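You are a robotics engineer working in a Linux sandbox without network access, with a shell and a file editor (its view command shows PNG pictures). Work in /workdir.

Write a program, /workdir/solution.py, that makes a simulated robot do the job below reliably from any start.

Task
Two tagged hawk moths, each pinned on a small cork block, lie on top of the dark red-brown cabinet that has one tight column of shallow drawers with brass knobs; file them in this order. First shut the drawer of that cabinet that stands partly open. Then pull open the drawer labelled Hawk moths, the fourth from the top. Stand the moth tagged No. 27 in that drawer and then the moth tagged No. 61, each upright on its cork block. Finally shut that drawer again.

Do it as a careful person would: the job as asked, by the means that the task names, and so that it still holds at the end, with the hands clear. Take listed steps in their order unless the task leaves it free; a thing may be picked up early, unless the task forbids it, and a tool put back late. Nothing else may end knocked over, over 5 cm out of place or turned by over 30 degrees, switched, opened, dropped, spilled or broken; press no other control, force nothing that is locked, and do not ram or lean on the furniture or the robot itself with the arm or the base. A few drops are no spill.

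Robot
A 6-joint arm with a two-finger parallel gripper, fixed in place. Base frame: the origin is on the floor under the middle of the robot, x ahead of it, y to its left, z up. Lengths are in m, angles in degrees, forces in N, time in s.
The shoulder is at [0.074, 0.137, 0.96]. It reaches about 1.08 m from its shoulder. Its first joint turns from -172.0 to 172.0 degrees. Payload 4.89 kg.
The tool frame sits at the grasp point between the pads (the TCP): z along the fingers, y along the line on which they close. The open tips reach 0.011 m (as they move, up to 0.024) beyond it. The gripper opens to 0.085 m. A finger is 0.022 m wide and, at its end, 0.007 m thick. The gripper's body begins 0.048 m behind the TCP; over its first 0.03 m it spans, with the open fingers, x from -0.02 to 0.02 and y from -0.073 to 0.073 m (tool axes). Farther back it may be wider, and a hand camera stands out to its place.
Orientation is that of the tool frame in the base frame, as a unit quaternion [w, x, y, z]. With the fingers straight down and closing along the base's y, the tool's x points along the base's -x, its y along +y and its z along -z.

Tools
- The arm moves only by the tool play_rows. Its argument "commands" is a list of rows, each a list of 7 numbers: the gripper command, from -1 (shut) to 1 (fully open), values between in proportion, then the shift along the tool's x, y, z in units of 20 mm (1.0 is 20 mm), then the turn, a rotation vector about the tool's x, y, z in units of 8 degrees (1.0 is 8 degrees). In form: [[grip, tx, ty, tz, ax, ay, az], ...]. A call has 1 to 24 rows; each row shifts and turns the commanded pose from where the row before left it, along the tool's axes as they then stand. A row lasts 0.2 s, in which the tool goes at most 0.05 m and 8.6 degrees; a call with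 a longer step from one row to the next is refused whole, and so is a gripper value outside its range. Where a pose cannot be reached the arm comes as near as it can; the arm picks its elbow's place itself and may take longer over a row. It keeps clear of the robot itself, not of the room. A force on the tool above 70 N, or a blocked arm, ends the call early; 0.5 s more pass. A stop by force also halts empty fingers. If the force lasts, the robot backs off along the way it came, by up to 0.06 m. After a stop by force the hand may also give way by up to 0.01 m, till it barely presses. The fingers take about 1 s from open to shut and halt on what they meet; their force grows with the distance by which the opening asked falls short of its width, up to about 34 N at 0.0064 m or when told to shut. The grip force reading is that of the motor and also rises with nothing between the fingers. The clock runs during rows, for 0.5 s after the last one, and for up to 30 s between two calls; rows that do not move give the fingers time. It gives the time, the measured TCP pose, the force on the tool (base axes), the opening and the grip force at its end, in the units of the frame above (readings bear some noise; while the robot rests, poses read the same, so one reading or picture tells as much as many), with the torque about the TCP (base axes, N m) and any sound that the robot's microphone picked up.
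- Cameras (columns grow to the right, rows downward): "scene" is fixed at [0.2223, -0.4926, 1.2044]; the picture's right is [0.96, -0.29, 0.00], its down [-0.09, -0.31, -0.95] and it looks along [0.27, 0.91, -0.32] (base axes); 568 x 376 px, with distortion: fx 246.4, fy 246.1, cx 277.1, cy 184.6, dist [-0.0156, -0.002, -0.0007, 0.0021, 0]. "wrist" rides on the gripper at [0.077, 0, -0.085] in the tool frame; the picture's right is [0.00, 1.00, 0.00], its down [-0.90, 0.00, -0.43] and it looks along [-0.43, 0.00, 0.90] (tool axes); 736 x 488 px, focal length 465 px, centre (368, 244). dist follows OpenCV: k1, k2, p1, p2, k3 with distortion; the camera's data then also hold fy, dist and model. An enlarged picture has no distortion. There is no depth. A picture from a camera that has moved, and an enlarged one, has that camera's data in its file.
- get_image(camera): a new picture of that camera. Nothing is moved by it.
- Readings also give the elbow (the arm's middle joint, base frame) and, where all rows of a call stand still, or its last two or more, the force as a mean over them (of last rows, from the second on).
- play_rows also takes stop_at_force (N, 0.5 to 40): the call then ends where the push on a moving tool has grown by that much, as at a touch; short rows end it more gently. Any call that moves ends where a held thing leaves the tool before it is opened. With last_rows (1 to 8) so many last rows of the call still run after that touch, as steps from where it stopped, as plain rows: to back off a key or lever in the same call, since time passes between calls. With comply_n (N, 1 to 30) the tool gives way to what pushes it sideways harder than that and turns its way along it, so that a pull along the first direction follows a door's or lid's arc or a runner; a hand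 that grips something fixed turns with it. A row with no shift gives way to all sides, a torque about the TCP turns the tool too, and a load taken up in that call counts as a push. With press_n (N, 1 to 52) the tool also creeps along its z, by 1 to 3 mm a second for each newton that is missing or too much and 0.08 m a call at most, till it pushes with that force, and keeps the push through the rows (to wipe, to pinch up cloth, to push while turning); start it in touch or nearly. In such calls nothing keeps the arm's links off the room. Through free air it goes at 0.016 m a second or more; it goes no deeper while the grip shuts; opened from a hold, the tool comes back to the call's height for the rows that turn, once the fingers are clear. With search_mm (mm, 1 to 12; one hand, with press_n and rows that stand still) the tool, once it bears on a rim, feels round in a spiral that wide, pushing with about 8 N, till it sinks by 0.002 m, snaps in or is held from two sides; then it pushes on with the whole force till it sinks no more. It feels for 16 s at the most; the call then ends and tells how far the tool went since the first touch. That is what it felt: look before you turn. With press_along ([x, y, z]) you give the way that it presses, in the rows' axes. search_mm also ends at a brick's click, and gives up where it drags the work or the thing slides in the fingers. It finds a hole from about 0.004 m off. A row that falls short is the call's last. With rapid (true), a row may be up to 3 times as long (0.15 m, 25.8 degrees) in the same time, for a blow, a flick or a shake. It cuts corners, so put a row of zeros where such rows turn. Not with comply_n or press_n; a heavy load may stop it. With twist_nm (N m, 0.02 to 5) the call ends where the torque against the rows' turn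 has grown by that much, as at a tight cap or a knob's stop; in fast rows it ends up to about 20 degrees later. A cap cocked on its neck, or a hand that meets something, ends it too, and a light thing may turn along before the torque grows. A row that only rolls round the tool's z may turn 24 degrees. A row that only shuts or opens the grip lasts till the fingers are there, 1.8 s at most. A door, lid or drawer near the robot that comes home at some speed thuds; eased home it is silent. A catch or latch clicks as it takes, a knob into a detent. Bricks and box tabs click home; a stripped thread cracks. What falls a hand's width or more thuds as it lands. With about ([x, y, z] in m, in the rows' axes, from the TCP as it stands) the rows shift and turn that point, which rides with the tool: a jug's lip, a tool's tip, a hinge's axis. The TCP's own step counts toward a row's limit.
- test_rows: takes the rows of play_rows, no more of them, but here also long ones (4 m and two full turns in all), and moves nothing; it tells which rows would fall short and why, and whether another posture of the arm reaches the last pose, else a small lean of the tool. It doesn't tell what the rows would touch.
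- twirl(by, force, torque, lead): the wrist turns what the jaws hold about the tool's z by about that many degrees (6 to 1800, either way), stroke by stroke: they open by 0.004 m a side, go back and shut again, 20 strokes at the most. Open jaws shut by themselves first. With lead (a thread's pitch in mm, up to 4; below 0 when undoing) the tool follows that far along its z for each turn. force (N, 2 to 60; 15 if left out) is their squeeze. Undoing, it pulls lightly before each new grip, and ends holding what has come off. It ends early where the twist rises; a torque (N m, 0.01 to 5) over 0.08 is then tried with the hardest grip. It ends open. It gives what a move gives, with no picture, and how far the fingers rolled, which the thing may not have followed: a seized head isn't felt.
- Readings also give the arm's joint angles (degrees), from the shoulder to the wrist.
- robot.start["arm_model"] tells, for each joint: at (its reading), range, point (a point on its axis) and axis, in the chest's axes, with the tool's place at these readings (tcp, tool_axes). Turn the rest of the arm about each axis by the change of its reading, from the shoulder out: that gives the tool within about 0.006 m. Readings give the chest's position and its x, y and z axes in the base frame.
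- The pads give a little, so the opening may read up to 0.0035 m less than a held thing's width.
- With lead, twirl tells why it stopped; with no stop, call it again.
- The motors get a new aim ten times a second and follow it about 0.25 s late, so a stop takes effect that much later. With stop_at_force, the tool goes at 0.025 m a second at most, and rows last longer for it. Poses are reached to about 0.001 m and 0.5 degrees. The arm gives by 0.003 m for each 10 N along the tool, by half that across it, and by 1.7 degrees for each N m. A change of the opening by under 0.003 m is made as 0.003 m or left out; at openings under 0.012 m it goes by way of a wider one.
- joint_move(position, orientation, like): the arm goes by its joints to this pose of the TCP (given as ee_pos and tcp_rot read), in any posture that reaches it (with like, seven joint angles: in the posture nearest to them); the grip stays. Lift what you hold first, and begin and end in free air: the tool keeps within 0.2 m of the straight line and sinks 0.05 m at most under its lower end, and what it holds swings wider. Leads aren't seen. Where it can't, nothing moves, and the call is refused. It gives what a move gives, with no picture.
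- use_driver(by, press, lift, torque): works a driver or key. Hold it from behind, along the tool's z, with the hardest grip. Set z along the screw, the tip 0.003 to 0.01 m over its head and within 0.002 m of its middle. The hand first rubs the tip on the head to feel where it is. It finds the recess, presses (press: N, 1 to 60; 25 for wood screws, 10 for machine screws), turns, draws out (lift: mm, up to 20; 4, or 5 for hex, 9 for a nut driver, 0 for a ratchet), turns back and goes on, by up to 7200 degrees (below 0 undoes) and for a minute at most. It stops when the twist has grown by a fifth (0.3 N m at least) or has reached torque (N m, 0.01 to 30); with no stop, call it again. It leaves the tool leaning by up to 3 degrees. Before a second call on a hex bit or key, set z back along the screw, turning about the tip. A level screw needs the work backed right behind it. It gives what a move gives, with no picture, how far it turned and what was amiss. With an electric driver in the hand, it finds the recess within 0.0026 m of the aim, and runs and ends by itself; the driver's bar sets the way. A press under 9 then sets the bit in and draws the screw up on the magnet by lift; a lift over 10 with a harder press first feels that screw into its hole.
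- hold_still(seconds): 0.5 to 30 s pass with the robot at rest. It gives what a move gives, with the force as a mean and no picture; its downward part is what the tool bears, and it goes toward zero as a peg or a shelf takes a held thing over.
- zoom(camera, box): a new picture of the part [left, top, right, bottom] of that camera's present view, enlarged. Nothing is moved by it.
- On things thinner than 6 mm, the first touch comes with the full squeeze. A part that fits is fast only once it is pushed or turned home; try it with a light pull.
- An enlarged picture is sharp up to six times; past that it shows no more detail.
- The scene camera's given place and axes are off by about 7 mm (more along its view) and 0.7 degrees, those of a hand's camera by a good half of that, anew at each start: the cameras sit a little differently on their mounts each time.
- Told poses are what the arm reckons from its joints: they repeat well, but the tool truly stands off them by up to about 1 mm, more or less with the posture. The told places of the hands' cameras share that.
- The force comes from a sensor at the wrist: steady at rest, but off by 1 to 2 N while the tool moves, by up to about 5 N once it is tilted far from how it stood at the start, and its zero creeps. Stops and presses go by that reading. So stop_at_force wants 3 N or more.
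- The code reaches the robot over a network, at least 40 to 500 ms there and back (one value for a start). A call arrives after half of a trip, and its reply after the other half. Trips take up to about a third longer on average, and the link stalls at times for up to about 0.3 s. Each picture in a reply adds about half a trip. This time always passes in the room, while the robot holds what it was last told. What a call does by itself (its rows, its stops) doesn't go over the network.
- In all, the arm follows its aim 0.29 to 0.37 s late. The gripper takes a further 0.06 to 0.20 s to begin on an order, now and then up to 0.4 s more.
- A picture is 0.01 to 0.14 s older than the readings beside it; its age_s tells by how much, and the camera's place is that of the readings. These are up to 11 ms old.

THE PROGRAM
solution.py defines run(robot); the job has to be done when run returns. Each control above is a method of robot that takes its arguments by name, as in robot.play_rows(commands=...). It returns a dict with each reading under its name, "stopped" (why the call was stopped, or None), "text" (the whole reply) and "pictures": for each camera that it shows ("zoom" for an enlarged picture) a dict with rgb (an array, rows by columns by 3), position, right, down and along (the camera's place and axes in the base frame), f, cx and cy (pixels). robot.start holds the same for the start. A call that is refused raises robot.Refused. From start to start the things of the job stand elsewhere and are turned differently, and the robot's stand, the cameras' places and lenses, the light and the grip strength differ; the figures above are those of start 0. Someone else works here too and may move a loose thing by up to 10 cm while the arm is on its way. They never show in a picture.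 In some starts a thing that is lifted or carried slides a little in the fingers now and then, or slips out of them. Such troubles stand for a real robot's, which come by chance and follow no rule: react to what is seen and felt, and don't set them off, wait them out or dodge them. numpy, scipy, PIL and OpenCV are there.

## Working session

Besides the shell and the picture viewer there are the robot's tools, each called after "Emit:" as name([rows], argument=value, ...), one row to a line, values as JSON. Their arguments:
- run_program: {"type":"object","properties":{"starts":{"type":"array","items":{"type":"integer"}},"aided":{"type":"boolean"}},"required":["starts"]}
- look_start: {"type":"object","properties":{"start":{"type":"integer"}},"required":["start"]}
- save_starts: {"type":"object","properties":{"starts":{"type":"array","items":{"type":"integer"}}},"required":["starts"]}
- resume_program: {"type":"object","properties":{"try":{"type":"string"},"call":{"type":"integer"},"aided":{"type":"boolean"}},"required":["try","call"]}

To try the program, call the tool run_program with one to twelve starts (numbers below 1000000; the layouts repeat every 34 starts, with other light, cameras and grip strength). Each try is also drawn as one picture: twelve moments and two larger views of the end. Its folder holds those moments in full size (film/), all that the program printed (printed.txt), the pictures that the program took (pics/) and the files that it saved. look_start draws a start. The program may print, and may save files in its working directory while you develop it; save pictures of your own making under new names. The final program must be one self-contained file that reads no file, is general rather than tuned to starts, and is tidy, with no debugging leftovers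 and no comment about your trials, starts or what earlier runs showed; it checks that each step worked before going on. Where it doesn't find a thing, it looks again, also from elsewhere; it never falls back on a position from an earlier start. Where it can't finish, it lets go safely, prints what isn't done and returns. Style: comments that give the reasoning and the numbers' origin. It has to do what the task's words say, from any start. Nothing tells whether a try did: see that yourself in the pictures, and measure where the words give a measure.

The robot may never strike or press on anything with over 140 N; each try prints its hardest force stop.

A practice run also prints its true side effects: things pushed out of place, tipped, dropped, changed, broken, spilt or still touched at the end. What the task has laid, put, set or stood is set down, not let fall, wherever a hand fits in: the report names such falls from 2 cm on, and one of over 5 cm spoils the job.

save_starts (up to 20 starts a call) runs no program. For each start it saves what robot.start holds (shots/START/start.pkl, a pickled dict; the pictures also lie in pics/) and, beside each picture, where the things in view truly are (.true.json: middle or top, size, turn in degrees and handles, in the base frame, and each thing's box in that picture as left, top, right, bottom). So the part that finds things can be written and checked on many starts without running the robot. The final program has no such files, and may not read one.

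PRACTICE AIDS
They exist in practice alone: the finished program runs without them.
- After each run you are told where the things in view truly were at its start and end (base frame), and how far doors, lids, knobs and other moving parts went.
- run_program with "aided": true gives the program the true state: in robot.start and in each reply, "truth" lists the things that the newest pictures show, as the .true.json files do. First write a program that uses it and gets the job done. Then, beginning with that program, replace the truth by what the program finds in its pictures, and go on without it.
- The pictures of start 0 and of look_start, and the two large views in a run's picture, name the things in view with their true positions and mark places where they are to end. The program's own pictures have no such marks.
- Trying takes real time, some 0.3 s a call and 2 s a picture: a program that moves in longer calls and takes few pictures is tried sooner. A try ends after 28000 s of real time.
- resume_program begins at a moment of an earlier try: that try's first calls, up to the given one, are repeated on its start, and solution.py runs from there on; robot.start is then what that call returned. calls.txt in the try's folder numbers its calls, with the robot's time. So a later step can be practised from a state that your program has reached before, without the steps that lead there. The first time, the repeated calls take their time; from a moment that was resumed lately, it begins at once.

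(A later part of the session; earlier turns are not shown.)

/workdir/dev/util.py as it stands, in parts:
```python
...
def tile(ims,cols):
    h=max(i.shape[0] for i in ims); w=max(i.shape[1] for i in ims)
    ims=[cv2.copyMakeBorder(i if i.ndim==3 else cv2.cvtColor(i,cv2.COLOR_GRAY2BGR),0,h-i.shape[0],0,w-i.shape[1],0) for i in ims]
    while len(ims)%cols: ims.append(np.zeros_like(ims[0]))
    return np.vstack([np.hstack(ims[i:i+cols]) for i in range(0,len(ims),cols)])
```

Emit:
run_program(starts=[174,179,160,162,167,175,155,157,158,159,161,163])

```text
start 174: the program ran to its end; ended at 260 s after 121 calls; force stops 0; side effects: none; picture: runs/019_start174/film.png
truly, at the start (base frame, m): browns drawer middle [0.68, -0.685, 0.691], slid to 0.12 (shut 0.0, open 0.346); hawk moths drawer middle [0.68, -0.805, 0.625], slid to 0.0 (shut 0.0, open 0.346); pinned hawk moth middle [0.473, -0.827, 0.9], turned -60.0 degrees; pinned hawk moth middle [0.603, -0.671, 0.9], turned 125.0 degrees; cordless feather dryer switch middle [0.524, 0.22, 1.011], turned to -0.0 degrees (shut 0.0, open 50.0); cordless feather dryer middle [0.524, 0.244, 0.91], turned -180.0 degrees; cotton wadding middle [0.585, 0.235, 0.839]
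truly, at the end (base frame, m): browns drawer middle [0.68, -0.805, 0.691], slid to -0.0 (shut 0.0, open 0.346); hawk moths drawer middle [0.68, -0.805, 0.625], slid to -0.0 (shut 0.0, open 0.346); pinned hawk moth middle [0.8, -0.912, 0.626], turned 91.0 degrees; relaxing chamber door middle [0.735, -0.724, 0.982], turned to 0.0 degrees (shut 0.0, open 110.0); whites drawer middle [0.68, -0.805, 0.823], slid to 0.0 (shut 0.0, open 0.346); blues drawer middle [0.68, -0.805, 0.757], slid to 0.0 (shut 0.0, open 0.346); coppers drawer middle [0.68, -0.805, 0.559], slid to 0.0 (shut 0.0, open 0.346); relaxing chamber middle [0.7, -0.827, 0.978], turned -180.0 degrees; glass water dish middle [0.795, -0.874, 0.922], turned 180.0 degrees
truly, parts that move: browns drawer slides from 0 (shut) to 346 (open) mm: 120 at the start, -0 to 120 on the way, -0 at the end; hawk moths drawer slides from 0 (shut) to 346 (open) mm: 0 at the start, 0 to 331.6 on the way, -0 at the end; cordless feather dryer switch turns from 0 (shut) to 50 (open) degrees: -0 at the start, -0 to -0 on the way, -0 at the end; relaxing chamber door turns from 0 (shut) to 110 (open) degrees: 0 at the start, 0 to 0 on the way, 0 at the end; whites drawer slides from 0 (shut) to 346 (open) mm: 0 at the start, 0 to 0 on the way, 0 at the end; blues drawer slides from 0 (shut) to 346 (open) mm: 0 at the start, 0 to 0 on the way, 0 at the end; coppers drawer slides from 0 (shut) to 346 (open) mm: 0 at the start, 0 to 0 on the way, 0 at the end; ground beetles drawer slides from 0 (shut) to 346 (open) mm: 0 at the start, 0 to 0 on the way, 0 at the end
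Both moths are filed and the drawers are shut.

start 179: the program ran to its end; ended at 269 s after 120 calls; force stops 0; side effects: none; picture: runs/019_start179/film.png
truly, at the start (base frame, m): browns drawer middle [0.48, -0.585, 0.691], slid to 0.12 (shut 0.0, open 0.346); hawk moths drawer middle [0.48, -0.705, 0.625], slid to 0.0 (shut 0.0, open 0.346); pinned hawk moth middle [0.46, -0.57, 0.9], turned -63.0 degrees; pinned hawk moth middle [0.23, -0.811, 0.9], turned -93.0 degrees; relaxing chamber door middle [0.535, -0.624, 0.982], turned to 0.0 degrees (shut 0.0, open 110.0)
truly, at the end (base frame, m): browns drawer middle [0.48, -0.705, 0.691], slid to -0.0 (shut 0.0, open 0.346); hawk moths drawer middle [0.48, -0.705, 0.625], slid to -0.0 (shut 0.0, open 0.346); pinned hawk moth middle [0.423, -0.817, 0.626], turned -90.0 degrees; relaxing chamber door middle [0.535, -0.624, 0.982], turned to 0.0 degrees (shut 0.0, open 110.0); whites drawer middle [0.48, -0.705, 0.823], slid to 0.0 (shut 0.0, open 0.346); blues drawer middle [0.48, -0.705, 0.757], slid to 0.0 (shut 0.0, open 0.346); relaxing chamber middle [0.5, -0.727, 0.978], turned -180.0 degrees; coppers drawer middle [0.48, -0.705, 0.559], slid to 0.0 (shut 0.0, open 0.346)
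truly, parts that move: browns drawer slides from 0 (shut) to 346 (open) mm: 120 at the start, -0 to 120 on the way, -0 at the end; hawk moths drawer slides from 0 (shut) to 346 (open) mm: 0 at the start, 0 to 332.5 on the way, -0 at the end; relaxing chamber door turns from 0 (shut) to 110 (open) degrees: 0 at the start, 0 to 0 on the way, 0 at the end; relaxing chamber switch turns from 0 (shut) to 50 (open) degrees: -0 at the start, -0 to -0 on the way, -0 at the end; whites drawer slides from 0 (shut) to 346 (open) mm: 0 at the start, 0 to 0 on the way, 0 at the end; blues drawer slides from 0 (shut) to 346 (open) mm: 0 at the start, 0 to 0 on the way, 0 at the end; coppers drawer slides from 0 (shut) to 346 (open) mm: 0 at the start, 0 to 0 on the way, 0 at the end; ground beetles drawer slides from 0 (shut) to 346 (open) mm: 0 at the start, 0 to 0 on the way, 0 at the end
Both moths are filed and the drawers are shut.

start 160: the program ran to its end; ended at 267 s after 119 calls; force stops 0; side effects: none; picture: runs/019_start160/film.png
truly, at the start (base frame, m): browns drawer middle [0.73, -0.735, 0.691], slid to 0.12 (shut 0.0, open 0.346); hawk moths drawer middle [0.73, -0.855, 0.625], slid to 0.0 (shut 0.0, open 0.346); pinned hawk moth middle [0.544, -0.877, 0.9], turned 30.0 degrees; pinned hawk moth middle [0.653, -0.714, 0.9], turned -45.0 degrees; specimen slide middle [0.05, -0.754, 0.877], turned 180.0 degrees; specimen slide middle [0.05, -0.799, 0.877], turned -176.0 degrees; specimen slide middle [0.05, -0.844, 0.877], turned -172.0 degrees
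truly, at the end (base frame, m): browns drawer middle [0.73, -0.855, 0.691], slid to -0.0 (shut 0.0, open 0.346); hawk moths drawer middle [0.73, -0.855, 0.625], slid to -0.0 (shut 0.0, open 0.346); pinned hawk moth middle [0.553, -0.958, 0.626], turned -90.0 degrees; relaxing chamber switch middle [0.64, -0.756, 0.947], turned to -0.0 degrees (shut 0.0, open 50.0); relaxing chamber door middle [0.785, -0.774, 0.982], turned to 0.0 degrees (shut 0.0, open 110.0); whites drawer middle [0.73, -0.855, 0.823], slid to 0.0 (shut 0.0, open 0.346); blues drawer middle [0.73, -0.855, 0.757], slid to 0.0 (shut 0.0, open 0.346); pinned hawk moth middle [0.845, -0.883, 0.626], turned 178.0 degrees; coppers drawer middle [0.73, -0.855, 0.559], slid to 0.0 (shut 0.0, open 0.346); relaxing chamber middle [0.75, -0.877, 0.978], turned -180.0 degrees; glass water dish middle [0.845, -0.924, 0.922], turned 180.0 degrees; pinned hawk moth middle [0.951, -0.884, 0.626], turned 174.0 degrees
truly, parts that move: browns drawer slides from 0 (shut) to 346 (open) mm: 120 at the start, -0 to 120 on the way, -0 at the end; hawk moths drawer slides from 0 (shut) to 346 (open) mm: 0 at the start, 0 to 332.3 on the way, -0 at the end; cordless feather dryer switch turns from 0 (shut) to 50 (open) degrees: -0 at the start, -0 to -0 on the way, -0 at the end; relaxing chamber door turns from 0 (shut) to 110 (open) degrees: 0 at the start, 0 to 0 on the way, 0 at the end; relaxing chamber switch turns from 0 (shut) to 50 (open) degrees: -0 at the start, -0 to -0 on the way, -0 at the end; whites drawer slides from 0 (shut) to 346 (open) mm: 0 at the start, 0 to 0 on the way, 0 at the end; blues drawer slides from 0 (shut) to 346 (open) mm: 0 at the start, 0 to 0 on the way, 0 at the end; coppers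 drawer slides from 0 (shut) to 346 (open) mm: 0 at the start, 0 to 0 on the way, 0 at the end
Both moths are filed and the drawers are shut.

start 162: the program ran to its end; ended at 310 s after 138 calls; force stops 0; side effects: none; picture: runs/019_start162/film.png
truly, at the start (base frame, m): browns drawer middle [0.48, -0.585, 0.691], slid to 0.12 (shut 0.0, open 0.346); pinned hawk moth middle [0.377, -0.579, 0.9], turned 7.0 degrees; pinned hawk moth middle [0.255, -0.723, 0.9], turned 38.0 degrees; relaxing chamber switch middle [0.39, -0.606, 0.947], turned to -0.0 degrees (shut 0.0, open 50.0); relaxing chamber door middle [0.535, -0.624, 0.982], turned to 0.0 degrees (shut 0.0, open 110.0); relaxing chamber middle [0.5, -0.727, 0.978], turned -180.0 degrees
truly, at the end (base frame, m): browns drawer middle [0.48, -0.705, 0.691], slid to -0.0 (shut 0.0, open 0.346); hawk moths drawer middle [0.48, -0.705, 0.625], slid to -0.0 (shut 0.0, open 0.346); pinned hawk moth middle [0.581, -0.586, 0.626], turned 179.0 degrees; relaxing chamber door middle [0.535, -0.624, 0.982], turned to 0.0 degrees (shut 0.0, open 110.0); relaxing chamber switch middle [0.39, -0.606, 0.947], turned to -0.0 degrees (shut 0.0, open 50.0); whites drawer middle [0.48, -0.705, 0.823], slid to 0.0 (shut 0.0, open 0.346); blues drawer middle [0.48, -0.705, 0.757], slid to 0.0 (shut 0.0, open 0.346); relaxing chamber middle [0.5, -0.727, 0.978], turned -180.0 degrees; coppers drawer middle [0.48, -0.705, 0.559], slid to 0.0 (shut 0.0, open 0.346)
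truly, parts that move: browns drawer slides from 0 (shut) to 346 (open) mm: 120 at the start, -0 to 120 on the way, -0 at the end; relaxing chamber switch turns from 0 (shut) to 50 (open) degrees: -0 at the start, -0 to -0 on the way, -0 at the end; relaxing chamber door turns from 0 (shut) to 110 (open) degrees: 0 at the start, 0 to 0 on the way, 0 at the end; whites drawer slides from 0 (shut) to 346 (open) mm: 0 at the start, 0 to 0 on the way, 0 at the end; blues drawer slides from 0 (shut) to 346 (open) mm: 0 at the start, 0 to 0 on the way, 0 at the end; leaf beetles drawer slides from 0 (shut) to 346 (open) mm: 0 at the start, 0 to 0 on the way, 0 at the end; hawk moths drawer slides from 0 (shut) to 346 (open) mm: 0 at the start, 0 to 332.1 on the way, -0 at the end; coppers drawer slides from 0 (shut) to 346 (open) mm: 0 at the start, 0 to 0 on the way, 0 at the end
No. 61: the moth slipped out of the fingers; looking again.
Both moths are filed and the drawers are shut.

start 167: the program ran to its end; ended at 251 s after 112 calls; force stops 0; side effects: none; picture: runs/019_start167/film.png
truly, at the start (base frame, m): browns drawer middle [1.036, -0.004, 0.691], slid to 0.12 (shut 0.0, open 0.346); hawk moths drawer middle [1.121, -0.088, 0.625], slid to 0.0 (shut 0.0, open 0.346); pinned hawk moth middle [0.989, -0.03, 0.9], turned 174.0 degrees; pinned hawk moth middle [0.993, -0.281, 0.9], turned 71.0 degrees; screen microscope lamp middle [0.688, -0.447, 0.93], turned to -0.0 degrees (shut 0.0, open 50.0); specimen slide middle [0.569, -0.498, 0.877], turned -135.0 degrees; screen microscope middle [0.788, -0.462, 1.053], turned -135.0 degrees
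truly, at the end (base frame, m): browns drawer middle [1.121, -0.088, 0.691], slid to -0.0 (shut 0.0, open 0.346); hawk moths drawer middle [1.121, -0.088, 0.625], slid to -0.0 (shut 0.0, open 0.346); pinned hawk moth middle [1.144, -0.229, 0.626], turned -129.0 degrees; relaxing chamber switch middle [0.987, -0.082, 0.947], turned to -0.0 degrees (shut 0.0, open 50.0); relaxing chamber door middle [1.102, 0.008, 0.982], turned to 0.0 degrees (shut 0.0, open 110.0); whites drawer middle [1.121, -0.088, 0.823], slid to 0.0 (shut 0.0, open 0.346); blues drawer middle [1.121, -0.088, 0.757], slid to 0.0 (shut 0.0, open 0.346); coppers drawer middle [1.121, -0.088, 0.559], slid to 0.0 (shut 0.0, open 0.346); relaxing chamber middle [1.15, -0.09, 0.978], turned -135.0 degrees; glass water dish middle [1.251, -0.056, 0.922], turned -135.0 degrees
truly, parts that move: browns drawer slides from 0 (shut) to 346 (open) mm: 120 at the start, -0 to 120 on the way, -0 at the end; hawk moths drawer slides from 0 (shut) to 346 (open) mm: 0 at the start, 0 to 332.4 on the way, -0 at the end; screen microscope lamp turns from 0 (shut) to 50 (open) degrees: -0 at the start, -0 to -0 on the way, -0 at the end; relaxing chamber switch turns from 0 (shut) to 50 (open) degrees: -0 at the start, -0 to -0 on the way, -0 at the end; relaxing chamber door turns from 0 (shut) to 110 (open) degrees: 0 at the start, 0 to 0 on the way, 0 at the end; whites drawer slides from 0 (shut) to 346 (open) mm: 0 at the start, 0 to 0 on the way, 0 at the end; blues drawer slides from 0 (shut) to 346 (open) mm: 0 at the start, 0 to 0 on the way, 0 at the end; coppers drawer slides from 0 (shut) to 346 (open) mm: 0 at the start, 0 to 0 on the way, 0 at the end
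Both moths are filed and the drawers are shut.

start 175: the program ran to its end; ended at 264 s after 119 calls; force stops 0; side effects: none; picture: runs/019_start175/film.png
truly, at the start (base frame, m): browns drawer middle [0.73, -0.735, 0.691], slid to 0.12 (shut 0.0, open 0.346); hawk moths drawer middle [0.73, -0.855, 0.625], slid to 0.0 (shut 0.0, open 0.346); pinned hawk moth middle [0.695, -0.714, 0.9], turned -119.0 degrees; pinned hawk moth middle [0.536, -0.761, 0.9], turned -20.0 degrees; cordless feather dryer switch middle [0.574, 0.17, 1.011], turned to -0.0 degrees (shut 0.0, open 50.0); cordless feather dryer middle [0.574, 0.194, 0.91], turned -180.0 degrees; cotton wadding middle [0.635, 0.185, 0.839]; winding crank middle [0.705, 0.23, 0.879], turned to 0.0 degrees (shut 0.0, open 360.0); cotton wadding middle [0.668, 0.213, 0.838]; little bird middle [0.814, 0.271, 0.953], turned to 0.0 degrees (shut 0.0, open 360.0); leg wire middle [0.842, 0.149, 0.822], turned 0.0 degrees; clockwork singing bird middle [0.814, 0.27, 0.959], turned -90.0 degrees
truly, at the end (base frame, m): browns drawer middle [0.73, -0.855, 0.691], slid to -0.0 (shut 0.0, open 0.346); hawk moths drawer middle [0.73, -0.855, 0.625], slid to -0.0 (shut 0.0, open 0.346); pinned hawk moth middle [0.812, -0.961, 0.626], turned -90.0 degrees; relaxing chamber switch middle [0.64, -0.756, 0.947], turned to -0.0 degrees (shut 0.0, open 50.0); relaxing chamber door middle [0.785, -0.774, 0.982], turned to 0.0 degrees (shut 0.0, open 110.0); whites drawer middle [0.73, -0.855, 0.823], slid to 0.0 (shut 0.0, open 0.346); blues drawer middle [0.73, -0.855, 0.757], slid to 0.0 (shut 0.0, open 0.346); coppers drawer middle [0.73, -0.855, 0.559], slid to 0.0 (shut 0.0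, open 0.346); relaxing chamber middle [0.75, -0.877, 0.978], turned -180.0 degrees; glass water dish middle [0.845, -0.924, 0.922], turned 180.0 degrees; pinned hawk moth middle [0.951, -0.884, 0.626], turned 175.0 degrees
truly, parts that move: browns drawer slides from 0 (shut) to 346 (open) mm: 120 at the start, -0 to 120 on the way, -0 at the end; hawk moths drawer slides from 0 (shut) to 346 (open) mm: 0 at the start, 0 to 332.7 on the way, -0 at the end; cordless feather dryer switch turns from 0 (shut) to 50 (open) degrees: -0 at the start, -0 to -0 on the way, -0 at the end; winding crank turns from 0 (shut) to 360 (open) degrees: 0 at the start, 0 to 0 on the way, 0 at the end; little bird turns from 0 (shut) to 360 (open) degrees: 0 at the start, 0 to 0 on the way, 0 at the end; relaxing chamber switch turns from 0 (shut) to 50 (open) degrees: -0 at the start, -0 to -0 on the way, -0 at the end; relaxing chamber door turns from 0 (shut) to 110 (open) degrees: 0 at the start, 0 to 0 on the way, 0 at the end; whites drawer slides from 0 (shut) to 346 (open) mm: 0 at the start, 0 to 0 on the way, 0 at the end
Both moths are filed and the drawers are shut.

start 155: the program ran to its end; ended at 282 s after 123 calls; force stops 0; side effects: none; picture: runs/019_start155/film.png
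truly, at the start (base frame, m): browns drawer middle [0.753, -0.074, 0.691], slid to 0.12 (shut 0.0, open 0.346); pinned hawk moth middle [0.776, -0.037, 0.9], turned 127.0 degrees; pinned hawk moth middle [0.767, -0.387, 0.9], turned -79.0 degrees; relaxing chamber switch middle [0.704, -0.153, 0.947], turned to -0.0 degrees (shut 0.0, open 50.0); relaxing chamber door middle [0.82, -0.063, 0.982], turned to 0.0 degrees (shut 0.0, open 110.0); relaxing chamber middle [0.868, -0.16, 0.978], turned -135.0 degrees
truly, at the end (base frame, m): browns drawer middle [0.838, -0.159, 0.691], slid to -0.0 (shut 0.0, open 0.346); hawk moths drawer middle [0.838, -0.159, 0.625], slid to -0.0 (shut 0.0, open 0.346); pinned hawk moth middle [0.869, -0.276, 0.626], turned 136.0 degrees; relaxing chamber door middle [0.82, -0.063, 0.982], turned to 0.0 degrees (shut 0.0, open 110.0); relaxing chamber switch middle [0.704, -0.153, 0.947], turned to -0.0 degrees (shut 0.0, open 50.0); whites drawer middle [0.838, -0.159, 0.823], slid to 0.0 (shut 0.0, open 0.346); blues drawer middle [0.838, -0.159, 0.757], slid to 0.0 (shut 0.0, open 0.346); relaxing chamber middle [0.868, -0.16, 0.978], turned -135.0 degrees; glass water dish middle [0.968, -0.126, 0.922], turned -135.0 degrees; coppers drawer middle [0.838, -0.159, 0.559], slid to 0.0 (shut 0.0, open 0.346)
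truly, parts that move: browns drawer slides from 0 (shut) to 346 (open) mm: 120 at the start, -0 to 120 on the way, -0 at the end; relaxing chamber switch turns from 0 (shut) to 50 (open) degrees: -0 at the start, -0 to -0 on the way, -0 at the end; relaxing chamber door turns from 0 (shut) to 110 (open) degrees: 0 at the start, 0 to 0 on the way, 0 at the end; hawk moths drawer slides from 0 (shut) to 346 (open) mm: 0 at the start, 0 to 332.2 on the way, -0 at the end; screen microscope lamp turns from 0 (shut) to 50 (open) degrees: -0 at the start, -0 to -0 on the way, -0 at the end; whites drawer slides from 0 (shut) to 346 (open) mm: 0 at the start, 0 to 0 on the way, 0 at the end; blues drawer slides from 0 (shut) to 346 (open) mm: 0 at the start, 0 to 0 on the way, 0 at the end; coppers drawer slides from 0 (shut) to 346 (open) mm: 0 at the start, 0 to 0 on the way, 0 at the end
Both moths are filed and the drawers are shut.

start 157: the program ran to its end; ended at 249 s after 117 calls; force stops 0; side effects: none; picture: runs/019_start157/film.png
truly, at the start (base frame, m): browns drawer middle [0.48, -0.585, 0.691], slid to 0.12 (shut 0.0, open 0.346); pinned hawk moth middle [0.375, -0.551, 0.9], turned -173.0 degrees; pinned hawk moth middle [0.228, -0.857, 0.9], turned -18.0 degrees; leg wire middle [0.604, 0.277, 0.822], turned 0.0 degrees; cordless feather dryer switch middle [0.324, 0.32, 1.011], turned to -0.0 degrees (shut 0.0, open 50.0)
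truly, at the end (base frame, m): browns drawer middle [0.48, -0.705, 0.691], slid to -0.0 (shut 0.0, open 0.346); hawk moths drawer middle [0.48, -0.705, 0.625], slid to -0.0 (shut 0.0, open 0.346); pinned hawk moth middle [0.421, -0.807, 0.626], turned -180.0 degrees; relaxing chamber door middle [0.535, -0.624, 0.982], turned to 0.0 degrees (shut 0.0, open 110.0); whites drawer middle [0.48, -0.705, 0.823], slid to 0.0 (shut 0.0, open 0.346); blues drawer middle [0.48, -0.705, 0.757], slid to 0.0 (shut 0.0, open 0.346); relaxing chamber middle [0.5, -0.727, 0.978], turned -180.0 degrees; glass water dish middle [0.595, -0.774, 0.922], turned 180.0 degrees; coppers drawer middle [0.48, -0.705, 0.559], slid to 0.0 (shut 0.0, open 0.346)
truly, parts that move: browns drawer slides from 0 (shut) to 346 (open) mm: 120 at the start, -0 to 120 on the way, -0 at the end; cordless feather dryer switch turns from 0 (shut) to 50 (open) degrees: -0 at the start, -0 to -0 on the way, -0 at the end; relaxing chamber switch turns from 0 (shut) to 50 (open) degrees: -0 at the start, -0 to -0 on the way, -0 at the end; relaxing chamber door turns from 0 (shut) to 110 (open) degrees: 0 at the start, 0 to 0 on the way, 0 at the end; whites drawer slides from 0 (shut) to 346 (open) mm: 0 at the start, 0 to 0 on the way, 0 at the end; blues drawer slides from 0 (shut) to 346 (open) mm: 0 at the start, 0 to 0 on the way, 0 at the end; coppers drawer slides from 0 (shut) to 346 (open) mm: 0 at the start, 0 to 0 on the way, 0 at the end; hawk moths drawer slides from 0 (shut) to 346 (open) mm: 0 at the start, 0 to 332.8 on the way, -0 at the end
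Both moths are filed and the drawers are shut.

start 158: the program ran to its end; ended at 296 s after 139 calls; force stops 0; side effects: none; picture: runs/019_start158/film.png
truly, at the start (base frame, m): browns drawer middle [0.73, -0.685, 0.691], slid to 0.12 (shut 0.0, open 0.346); hawk moths drawer middle [0.73, -0.805, 0.625], slid to 0.0 (shut 0.0, open 0.346); pinned hawk moth middle [0.55, -0.869, 0.9], turned 65.0 degrees; pinned hawk moth middle [0.495, -0.708, 0.9], turned 116.0 degrees
truly, at the end (base frame, m): browns drawer middle [0.73, -0.805, 0.691], slid to -0.0 (shut 0.0, open 0.346); hawk moths drawer middle [0.73, -0.805, 0.625], slid to -0.0 (shut 0.0, open 0.346); pinned hawk moth middle [0.612, -0.916, 0.626], turned 15.0 degrees; pinned hawk moth middle [0.791, -0.911, 0.626], turned 90.0 degrees; relaxing chamber door middle [0.785, -0.724, 0.982], turned to 0.0 degrees (shut 0.0, open 110.0); whites drawer middle [0.73, -0.805, 0.823], slid to 0.0 (shut 0.0, open 0.346); blues drawer middle [0.73, -0.805, 0.757], slid to 0.0 (shut 0.0, open 0.346); coppers drawer middle [0.73, -0.805, 0.559], slid to 0.0 (shut 0.0, open 0.346); relaxing chamber middle [0.75, -0.827, 0.978], turned -180.0 degrees; glass water dish middle [0.845, -0.874, 0.922], turned 180.0 degrees
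truly, parts that move: browns drawer slides from 0 (shut) to 346 (open) mm: 120 at the start, -0 to 120 on the way, -0 at the end; hawk moths drawer slides from 0 (shut) to 346 (open) mm: 0 at the start, 0 to 332.5 on the way, -0 at the end; relaxing chamber switch turns from 0 (shut) to 50 (open) degrees: -0 at the start, -0 to -0 on the way, -0 at the end; relaxing chamber door turns from 0 (shut) to 110 (open) degrees: 0 at the start, 0 to 0 on the way, 0 at the end; whites drawer slides from 0 (shut) to 346 (open) mm: 0 at the start, 0 to 0 on the way, 0 at the end; blues drawer slides from 0 (shut) to 346 (open) mm: 0 at the start, 0 to 0 on the way, 0 at the end; coppers drawer slides from 0 (shut) to 346 (open) mm: 0 at the start, 0 to 0 on the way, 0 at the end; ground beetles drawer slides from 0 (shut) to 346 (open) mm: 0 at the start, 0 to 0 on the way, 0 at the end
No. 27: the moth is not where it was; looking again.
No. 61: the moth slipped out of the fingers; looking again.
Both moths are filed and the drawers are shut.

start 159: the program ran to its end; ended at 267 s after 116 calls; force stops 0; side effects: none; picture: runs/019_start159/film.png
truly, at the start (base frame, m): browns drawer middle [1.071, 0.032, 0.691], slid to 0.12 (shut 0.0, open 0.346); hawk moths drawer middle [1.156, -0.053, 0.625], slid to 0.0 (shut 0.0, open 0.346); pinned hawk moth middle [0.939, -0.078, 0.9], turned -128.0 degrees; pinned hawk moth middle [0.904, -0.146, 0.9], turned -135.0 degrees; cordless feather dryer switch middle [0.321, 0.562, 1.011], turned to -0.0 degrees (shut 0.0, open 50.0)
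truly, at the end (base frame, m): browns drawer middle [1.156, -0.053, 0.691], slid to -0.0 (shut 0.0, open 0.346); hawk moths drawer middle [1.156, -0.053, 0.625], slid to -0.0 (shut 0.0, open 0.346); pinned hawk moth middle [1.18, -0.16, 0.626], turned 136.0 degrees; pinned hawk moth middle [1.103, -0.224, 0.626], turned 106.0 degrees; relaxing chamber door middle [1.138, 0.043, 0.982], turned to 0.0 degrees (shut 0.0, open 110.0); whites drawer middle [1.156, -0.053, 0.823], slid to 0.0 (shut 0.0, open 0.346); blues drawer middle [1.156, -0.053, 0.757], slid to 0.0 (shut 0.0, open 0.346); coppers drawer middle [1.156, -0.053, 0.559], slid to 0.0 (shut 0.0, open 0.346); relaxing chamber middle [1.186, -0.054, 0.978], turned -135.0 degrees; glass water dish middle [1.286, -0.021, 0.922], turned -135.0 degrees
truly, parts that move: browns drawer slides from 0 (shut) to 346 (open) mm: 120 at the start, -0 to 120 on the way, -0 at the end; hawk moths drawer slides from 0 (shut) to 346 (open) mm: 0 at the start, 0 to 332.2 on the way, -0 at the end; cordless feather dryer switch turns from 0 (shut) to 50 (open) degrees: -0 at the start, -0 to -0 on the way, -0 at the end; screen microscope lamp turns from 0 (shut) to 50 (open) degrees: -0 at the start, -0 to -0 on the way, -0 at the end; relaxing chamber switch turns from 0 (shut) to 50 (open) degrees: -0 at the start, -0 to -0 on the way, -0 at the end; relaxing chamber door turns from 0 (shut) to 110 (open) degrees: 0 at the start, 0 to 0 on the way, 0 at the end; whites drawer slides from 0 (shut) to 346 (open) mm: 0 at the start, 0 to 0 on the way, 0 at the end; blues drawer slides from 0 (shut) to 346 (open) mm: 0 at the start, 0 to 0 on the way, 0 at the end
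Both moths are filed and the drawers are shut.

start 161: the program ran to its end; ended at 243 s after 123 calls; force stops 0; side effects: none; picture: runs/019_start161/film.png
truly, at the start (base frame, m): browns drawer middle [0.48, -0.585, 0.691], slid to 0.12 (shut 0.0, open 0.346); pinned hawk moth middle [0.466, -0.549, 0.9], turned -76.0 degrees; pinned hawk moth middle [0.248, -0.718, 0.9], turned 132.0 degrees
truly, at the end (base frame, m): browns drawer middle [0.48, -0.705, 0.691], slid to -0.0 (shut 0.0, open 0.346); hawk moths drawer middle [0.48, -0.705, 0.625], slid to -0.0 (shut 0.0, open 0.346); pinned hawk moth middle [0.42, -0.811, 0.626], turned -90.0 degrees; relaxing chamber door middle [0.535, -0.624, 0.982], turned to 0.0 degrees (shut 0.0, open 110.0); relaxing chamber switch middle [0.39, -0.606, 0.947], turned to -0.0 degrees (shut 0.0, open 50.0); whites drawer middle [0.48, -0.705, 0.823], slid to 0.0 (shut 0.0, open 0.346); blues drawer middle [0.48, -0.705, 0.757], slid to 0.0 (shut 0.0, open 0.346); relaxing chamber middle [0.5, -0.727, 0.978], turned -180.0 degrees; glass water dish middle [0.595, -0.774, 0.922], turned 180.0 degrees; coppers drawer middle [0.48, -0.705, 0.559], slid to 0.0 (shut 0.0, open 0.346)
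truly, parts that move: browns drawer slides from 0 (shut) to 346 (open) mm: 120 at the start, -0 to 120 on the way, -0 at the end; relaxing chamber switch turns from 0 (shut) to 50 (open) degrees: -0 at the start, -0 to -0 on the way, -0 at the end; relaxing chamber door turns from 0 (shut) to 110 (open) degrees: 0 at the start, 0 to 0 on the way, 0 at the end; whites drawer slides from 0 (shut) to 346 (open) mm: 0 at the start, 0 to 0 on the way, 0 at the end; blues drawer slides from 0 (shut) to 346 (open) mm: 0 at the start, 0 to 0 on the way, 0 at the end; hawk moths drawer slides from 0 (shut) to 346 (open) mm: 0 at the start, 0 to 331.8 on the way, -0 at the end; coppers drawer slides from 0 (shut) to 346 (open) mm: 0 at the start, 0 to 0 on the way, 0 at the end; ground beetles drawer slides from 0 (shut) to 346 (open) mm: 0 at the start, 0 to 0 on the way, 0 at the end
Both moths are filed and the drawers are shut.

start 163: the program ran to its end; ended at 239 s after 108 calls; force stops 0; side effects: none; picture: runs/019_start163/film.png
truly, at the start (base frame, m): browns drawer middle [1.071, -0.039, 0.691], slid to 0.12 (shut 0.0, open 0.346); hawk moths drawer middle [1.156, -0.124, 0.625], slid to 0.0 (shut 0.0, open 0.346); pinned hawk moth middle [1.027, -0.328, 0.9], turned -102.0 degrees; pinned hawk moth middle [0.998, -0.21, 0.9], turned 127.0 degrees; cordless feather dryer switch middle [0.321, 0.491, 1.011], turned to -0.0 degrees (shut 0.0, open 50.0); cordless feather dryer middle [0.304, 0.507, 0.91], turned -135.0 degrees; cotton wadding middle [0.354, 0.544, 0.839]; cotton wadding middle [0.357, 0.588, 0.838]
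truly, at the end (base frame, m): browns drawer middle [1.156, -0.124, 0.691], slid to -0.0 (shut 0.0, open 0.346); hawk moths drawer middle [1.156, -0.124, 0.625], slid to -0.0 (shut 0.0, open 0.346); pinned hawk moth middle [1.277, -0.158, 0.626], turned -134.0 degrees; relaxing chamber door middle [1.138, -0.028, 0.982], turned to 0.0 degrees (shut 0.0, open 110.0); whites drawer middle [1.156, -0.124, 0.823], slid to 0.0 (shut 0.0, open 0.346); blues drawer middle [1.156, -0.124, 0.757], slid to 0.0 (shut 0.0, open 0.346); coppers drawer middle [1.156, -0.124, 0.559], slid to 0.0 (shut 0.0, open 0.346); relaxing chamber middle [1.186, -0.125, 0.978], turned -135.0 degrees; glass water dish middle [1.286, -0.091, 0.922], turned -135.0 degrees
truly, parts that move: browns drawer slides from 0 (shut) to 346 (open) mm: 120 at the start, -0 to 120 on the way, -0 at the end; hawk moths drawer slides from 0 (shut) to 346 (open) mm: 0 at the start, 0 to 332.5 on the way, -0 at the end; cordless feather dryer switch turns from 0 (shut) to 50 (open) degrees: -0 at the start, -0 to -0 on the way, -0 at the end; relaxing chamber door turns from 0 (shut) to 110 (open) degrees: 0 at the start, 0 to 0 on the way, 0 at the end; relaxing chamber switch turns from 0 (shut) to 50 (open) degrees: -0 at the start, -0 to -0 on the way, -0 at the end; whites drawer slides from 0 (shut) to 346 (open) mm: 0 at the start, 0 to 0 on the way, 0 at the end; blues drawer slides from 0 (shut) to 346 (open) mm: 0 at the start, 0 to 0 on the way, 0 at the end; coppers drawer slides from 0 (shut) to 346 (open) mm: 0 at the start, 0 to 0 on the way, 0 at the end
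Both moths are filed and the drawers are shut.
```

```bash
cd /workdir/dev; cat verify.py; OMP_NUM_THREADS=1 python3 verify.py 019 2>&1 | tail -20
```

```text
"""Sheets for checking runs of the final build: drawer contents at the last look, and tags in order of first pick-up."""
from data import *
drawers,tags=[],[]
for d in sorted(glob.glob(f'../runs/{sys.argv[1]}_start*')):
    s=int(d.split('start')[1]); o,ax,bl=frame(s%34)
    vs=[]
    for f in sorted(glob.glob(d+'/pics/*.png')):
        if '/000_' in f: continue
        v=View(util.load_pic(f),np.eye(3)).place(o,ax,np.zeros(6)); v.file=f; vs.append(v)
    v=vs[-2]   # the last look into the drawer; the very last is at its shut front
    im=bgr(v.colours(sheet(np.array([0,0.145,0.626]),-ALONG,OUT,(0.54,0.34),0.0012)))
    cv2.putText(im,str(s),(3,16),0,0.6,(0,255,255),2); drawers.append(im)
    zooms=[i for i,v in enumerate(vs) if 'zoom' in v.file]
    near=lambda p: int(np.argmin([np.linalg.norm((b.foot-p)[:2]) for b in bl]))
    first=next(v for v in vs[zooms[-1]+1:] if v.eye[2]<1.12)
    R=first.axes@CAMERA_AXES.T; tcp=first.eye-R@CAMERA_AT; taken=near(tcp-back_off(R))
    row=[]
    for want in (taken,1-taken):
        z=[vs[i] for i in zooms if near(vs[i].at_height(vs[i].centre,TOP_Z+0.006))==want]
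        if z:
            v=z[-1]; b=bl[want]; p=v.at_height(v.centre,TOP_Z+0.006); p[2]=TOP_Z
            im=bgr(v.colours(sheet(tag_corners(Block(p,b.yaw)).mean(0),block_axes(b)[:,0],-UP,(0.055,0.034),0.00025)))
        else: im=np.zeros((136,220,3),'u1')
        cv2.putText(im,f'{s} '+('first' if want==taken else 'second'),(3,14),0,0.5,(0,255,255)); row.append(im)
    tags.append(np.hstack(row+[np.zeros((136,10,3),'u1')]))
cv2.imwrite('t.png',np.vstack([util.tile(drawers,4),util.tile(tags,4)]))
```

View /workdir/dev/t.png

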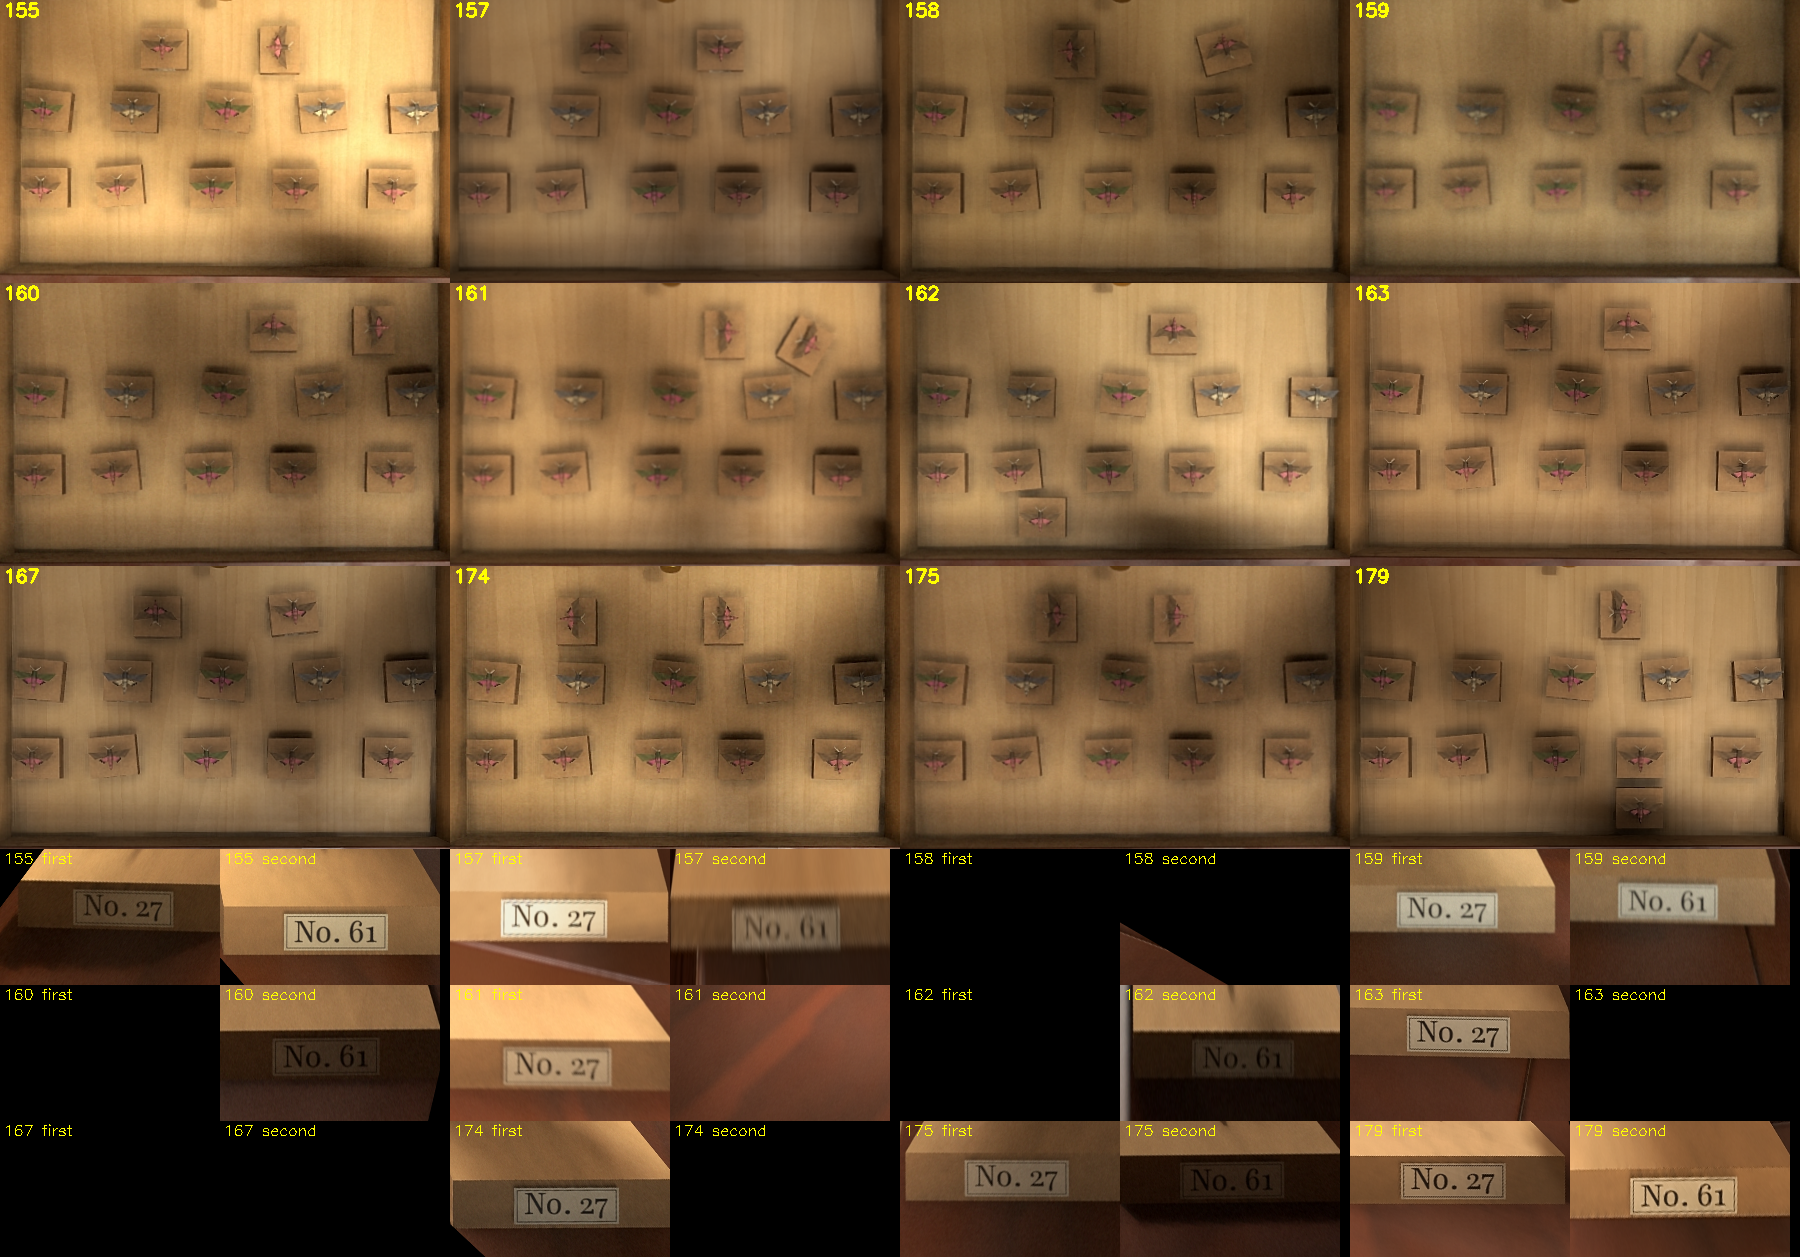

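```bash
cd /workdir/dev; python3 - <<'EOF'
import glob,cv2,numpy as np,util
ims=[]
for s,sl in((158,slice(7,None)),(167,slice(7,-3)),(162,slice(-8,-1))):
    fs=[f for f in sorted(glob.glob(f'../runs/019_start{s}/pics/*.png')) if '/000_' not in f][sl]
    for f in fs:
        im=cv2.resize(cv2.imread(f),(300,199),interpolation=cv2.INTER_AREA); cv2.putText(im,f'{s} '+f[-13:-4].strip('/'),(3,14),0,0.5,(0,255,255)); ims.append(im)
    while len(ims)%6: ims.append(np.zeros((199,300,3),'u1'))
cv2.imwrite('t.png',util.tile(ims,6)); print(len(ims))
EOF
```

```text
42
```

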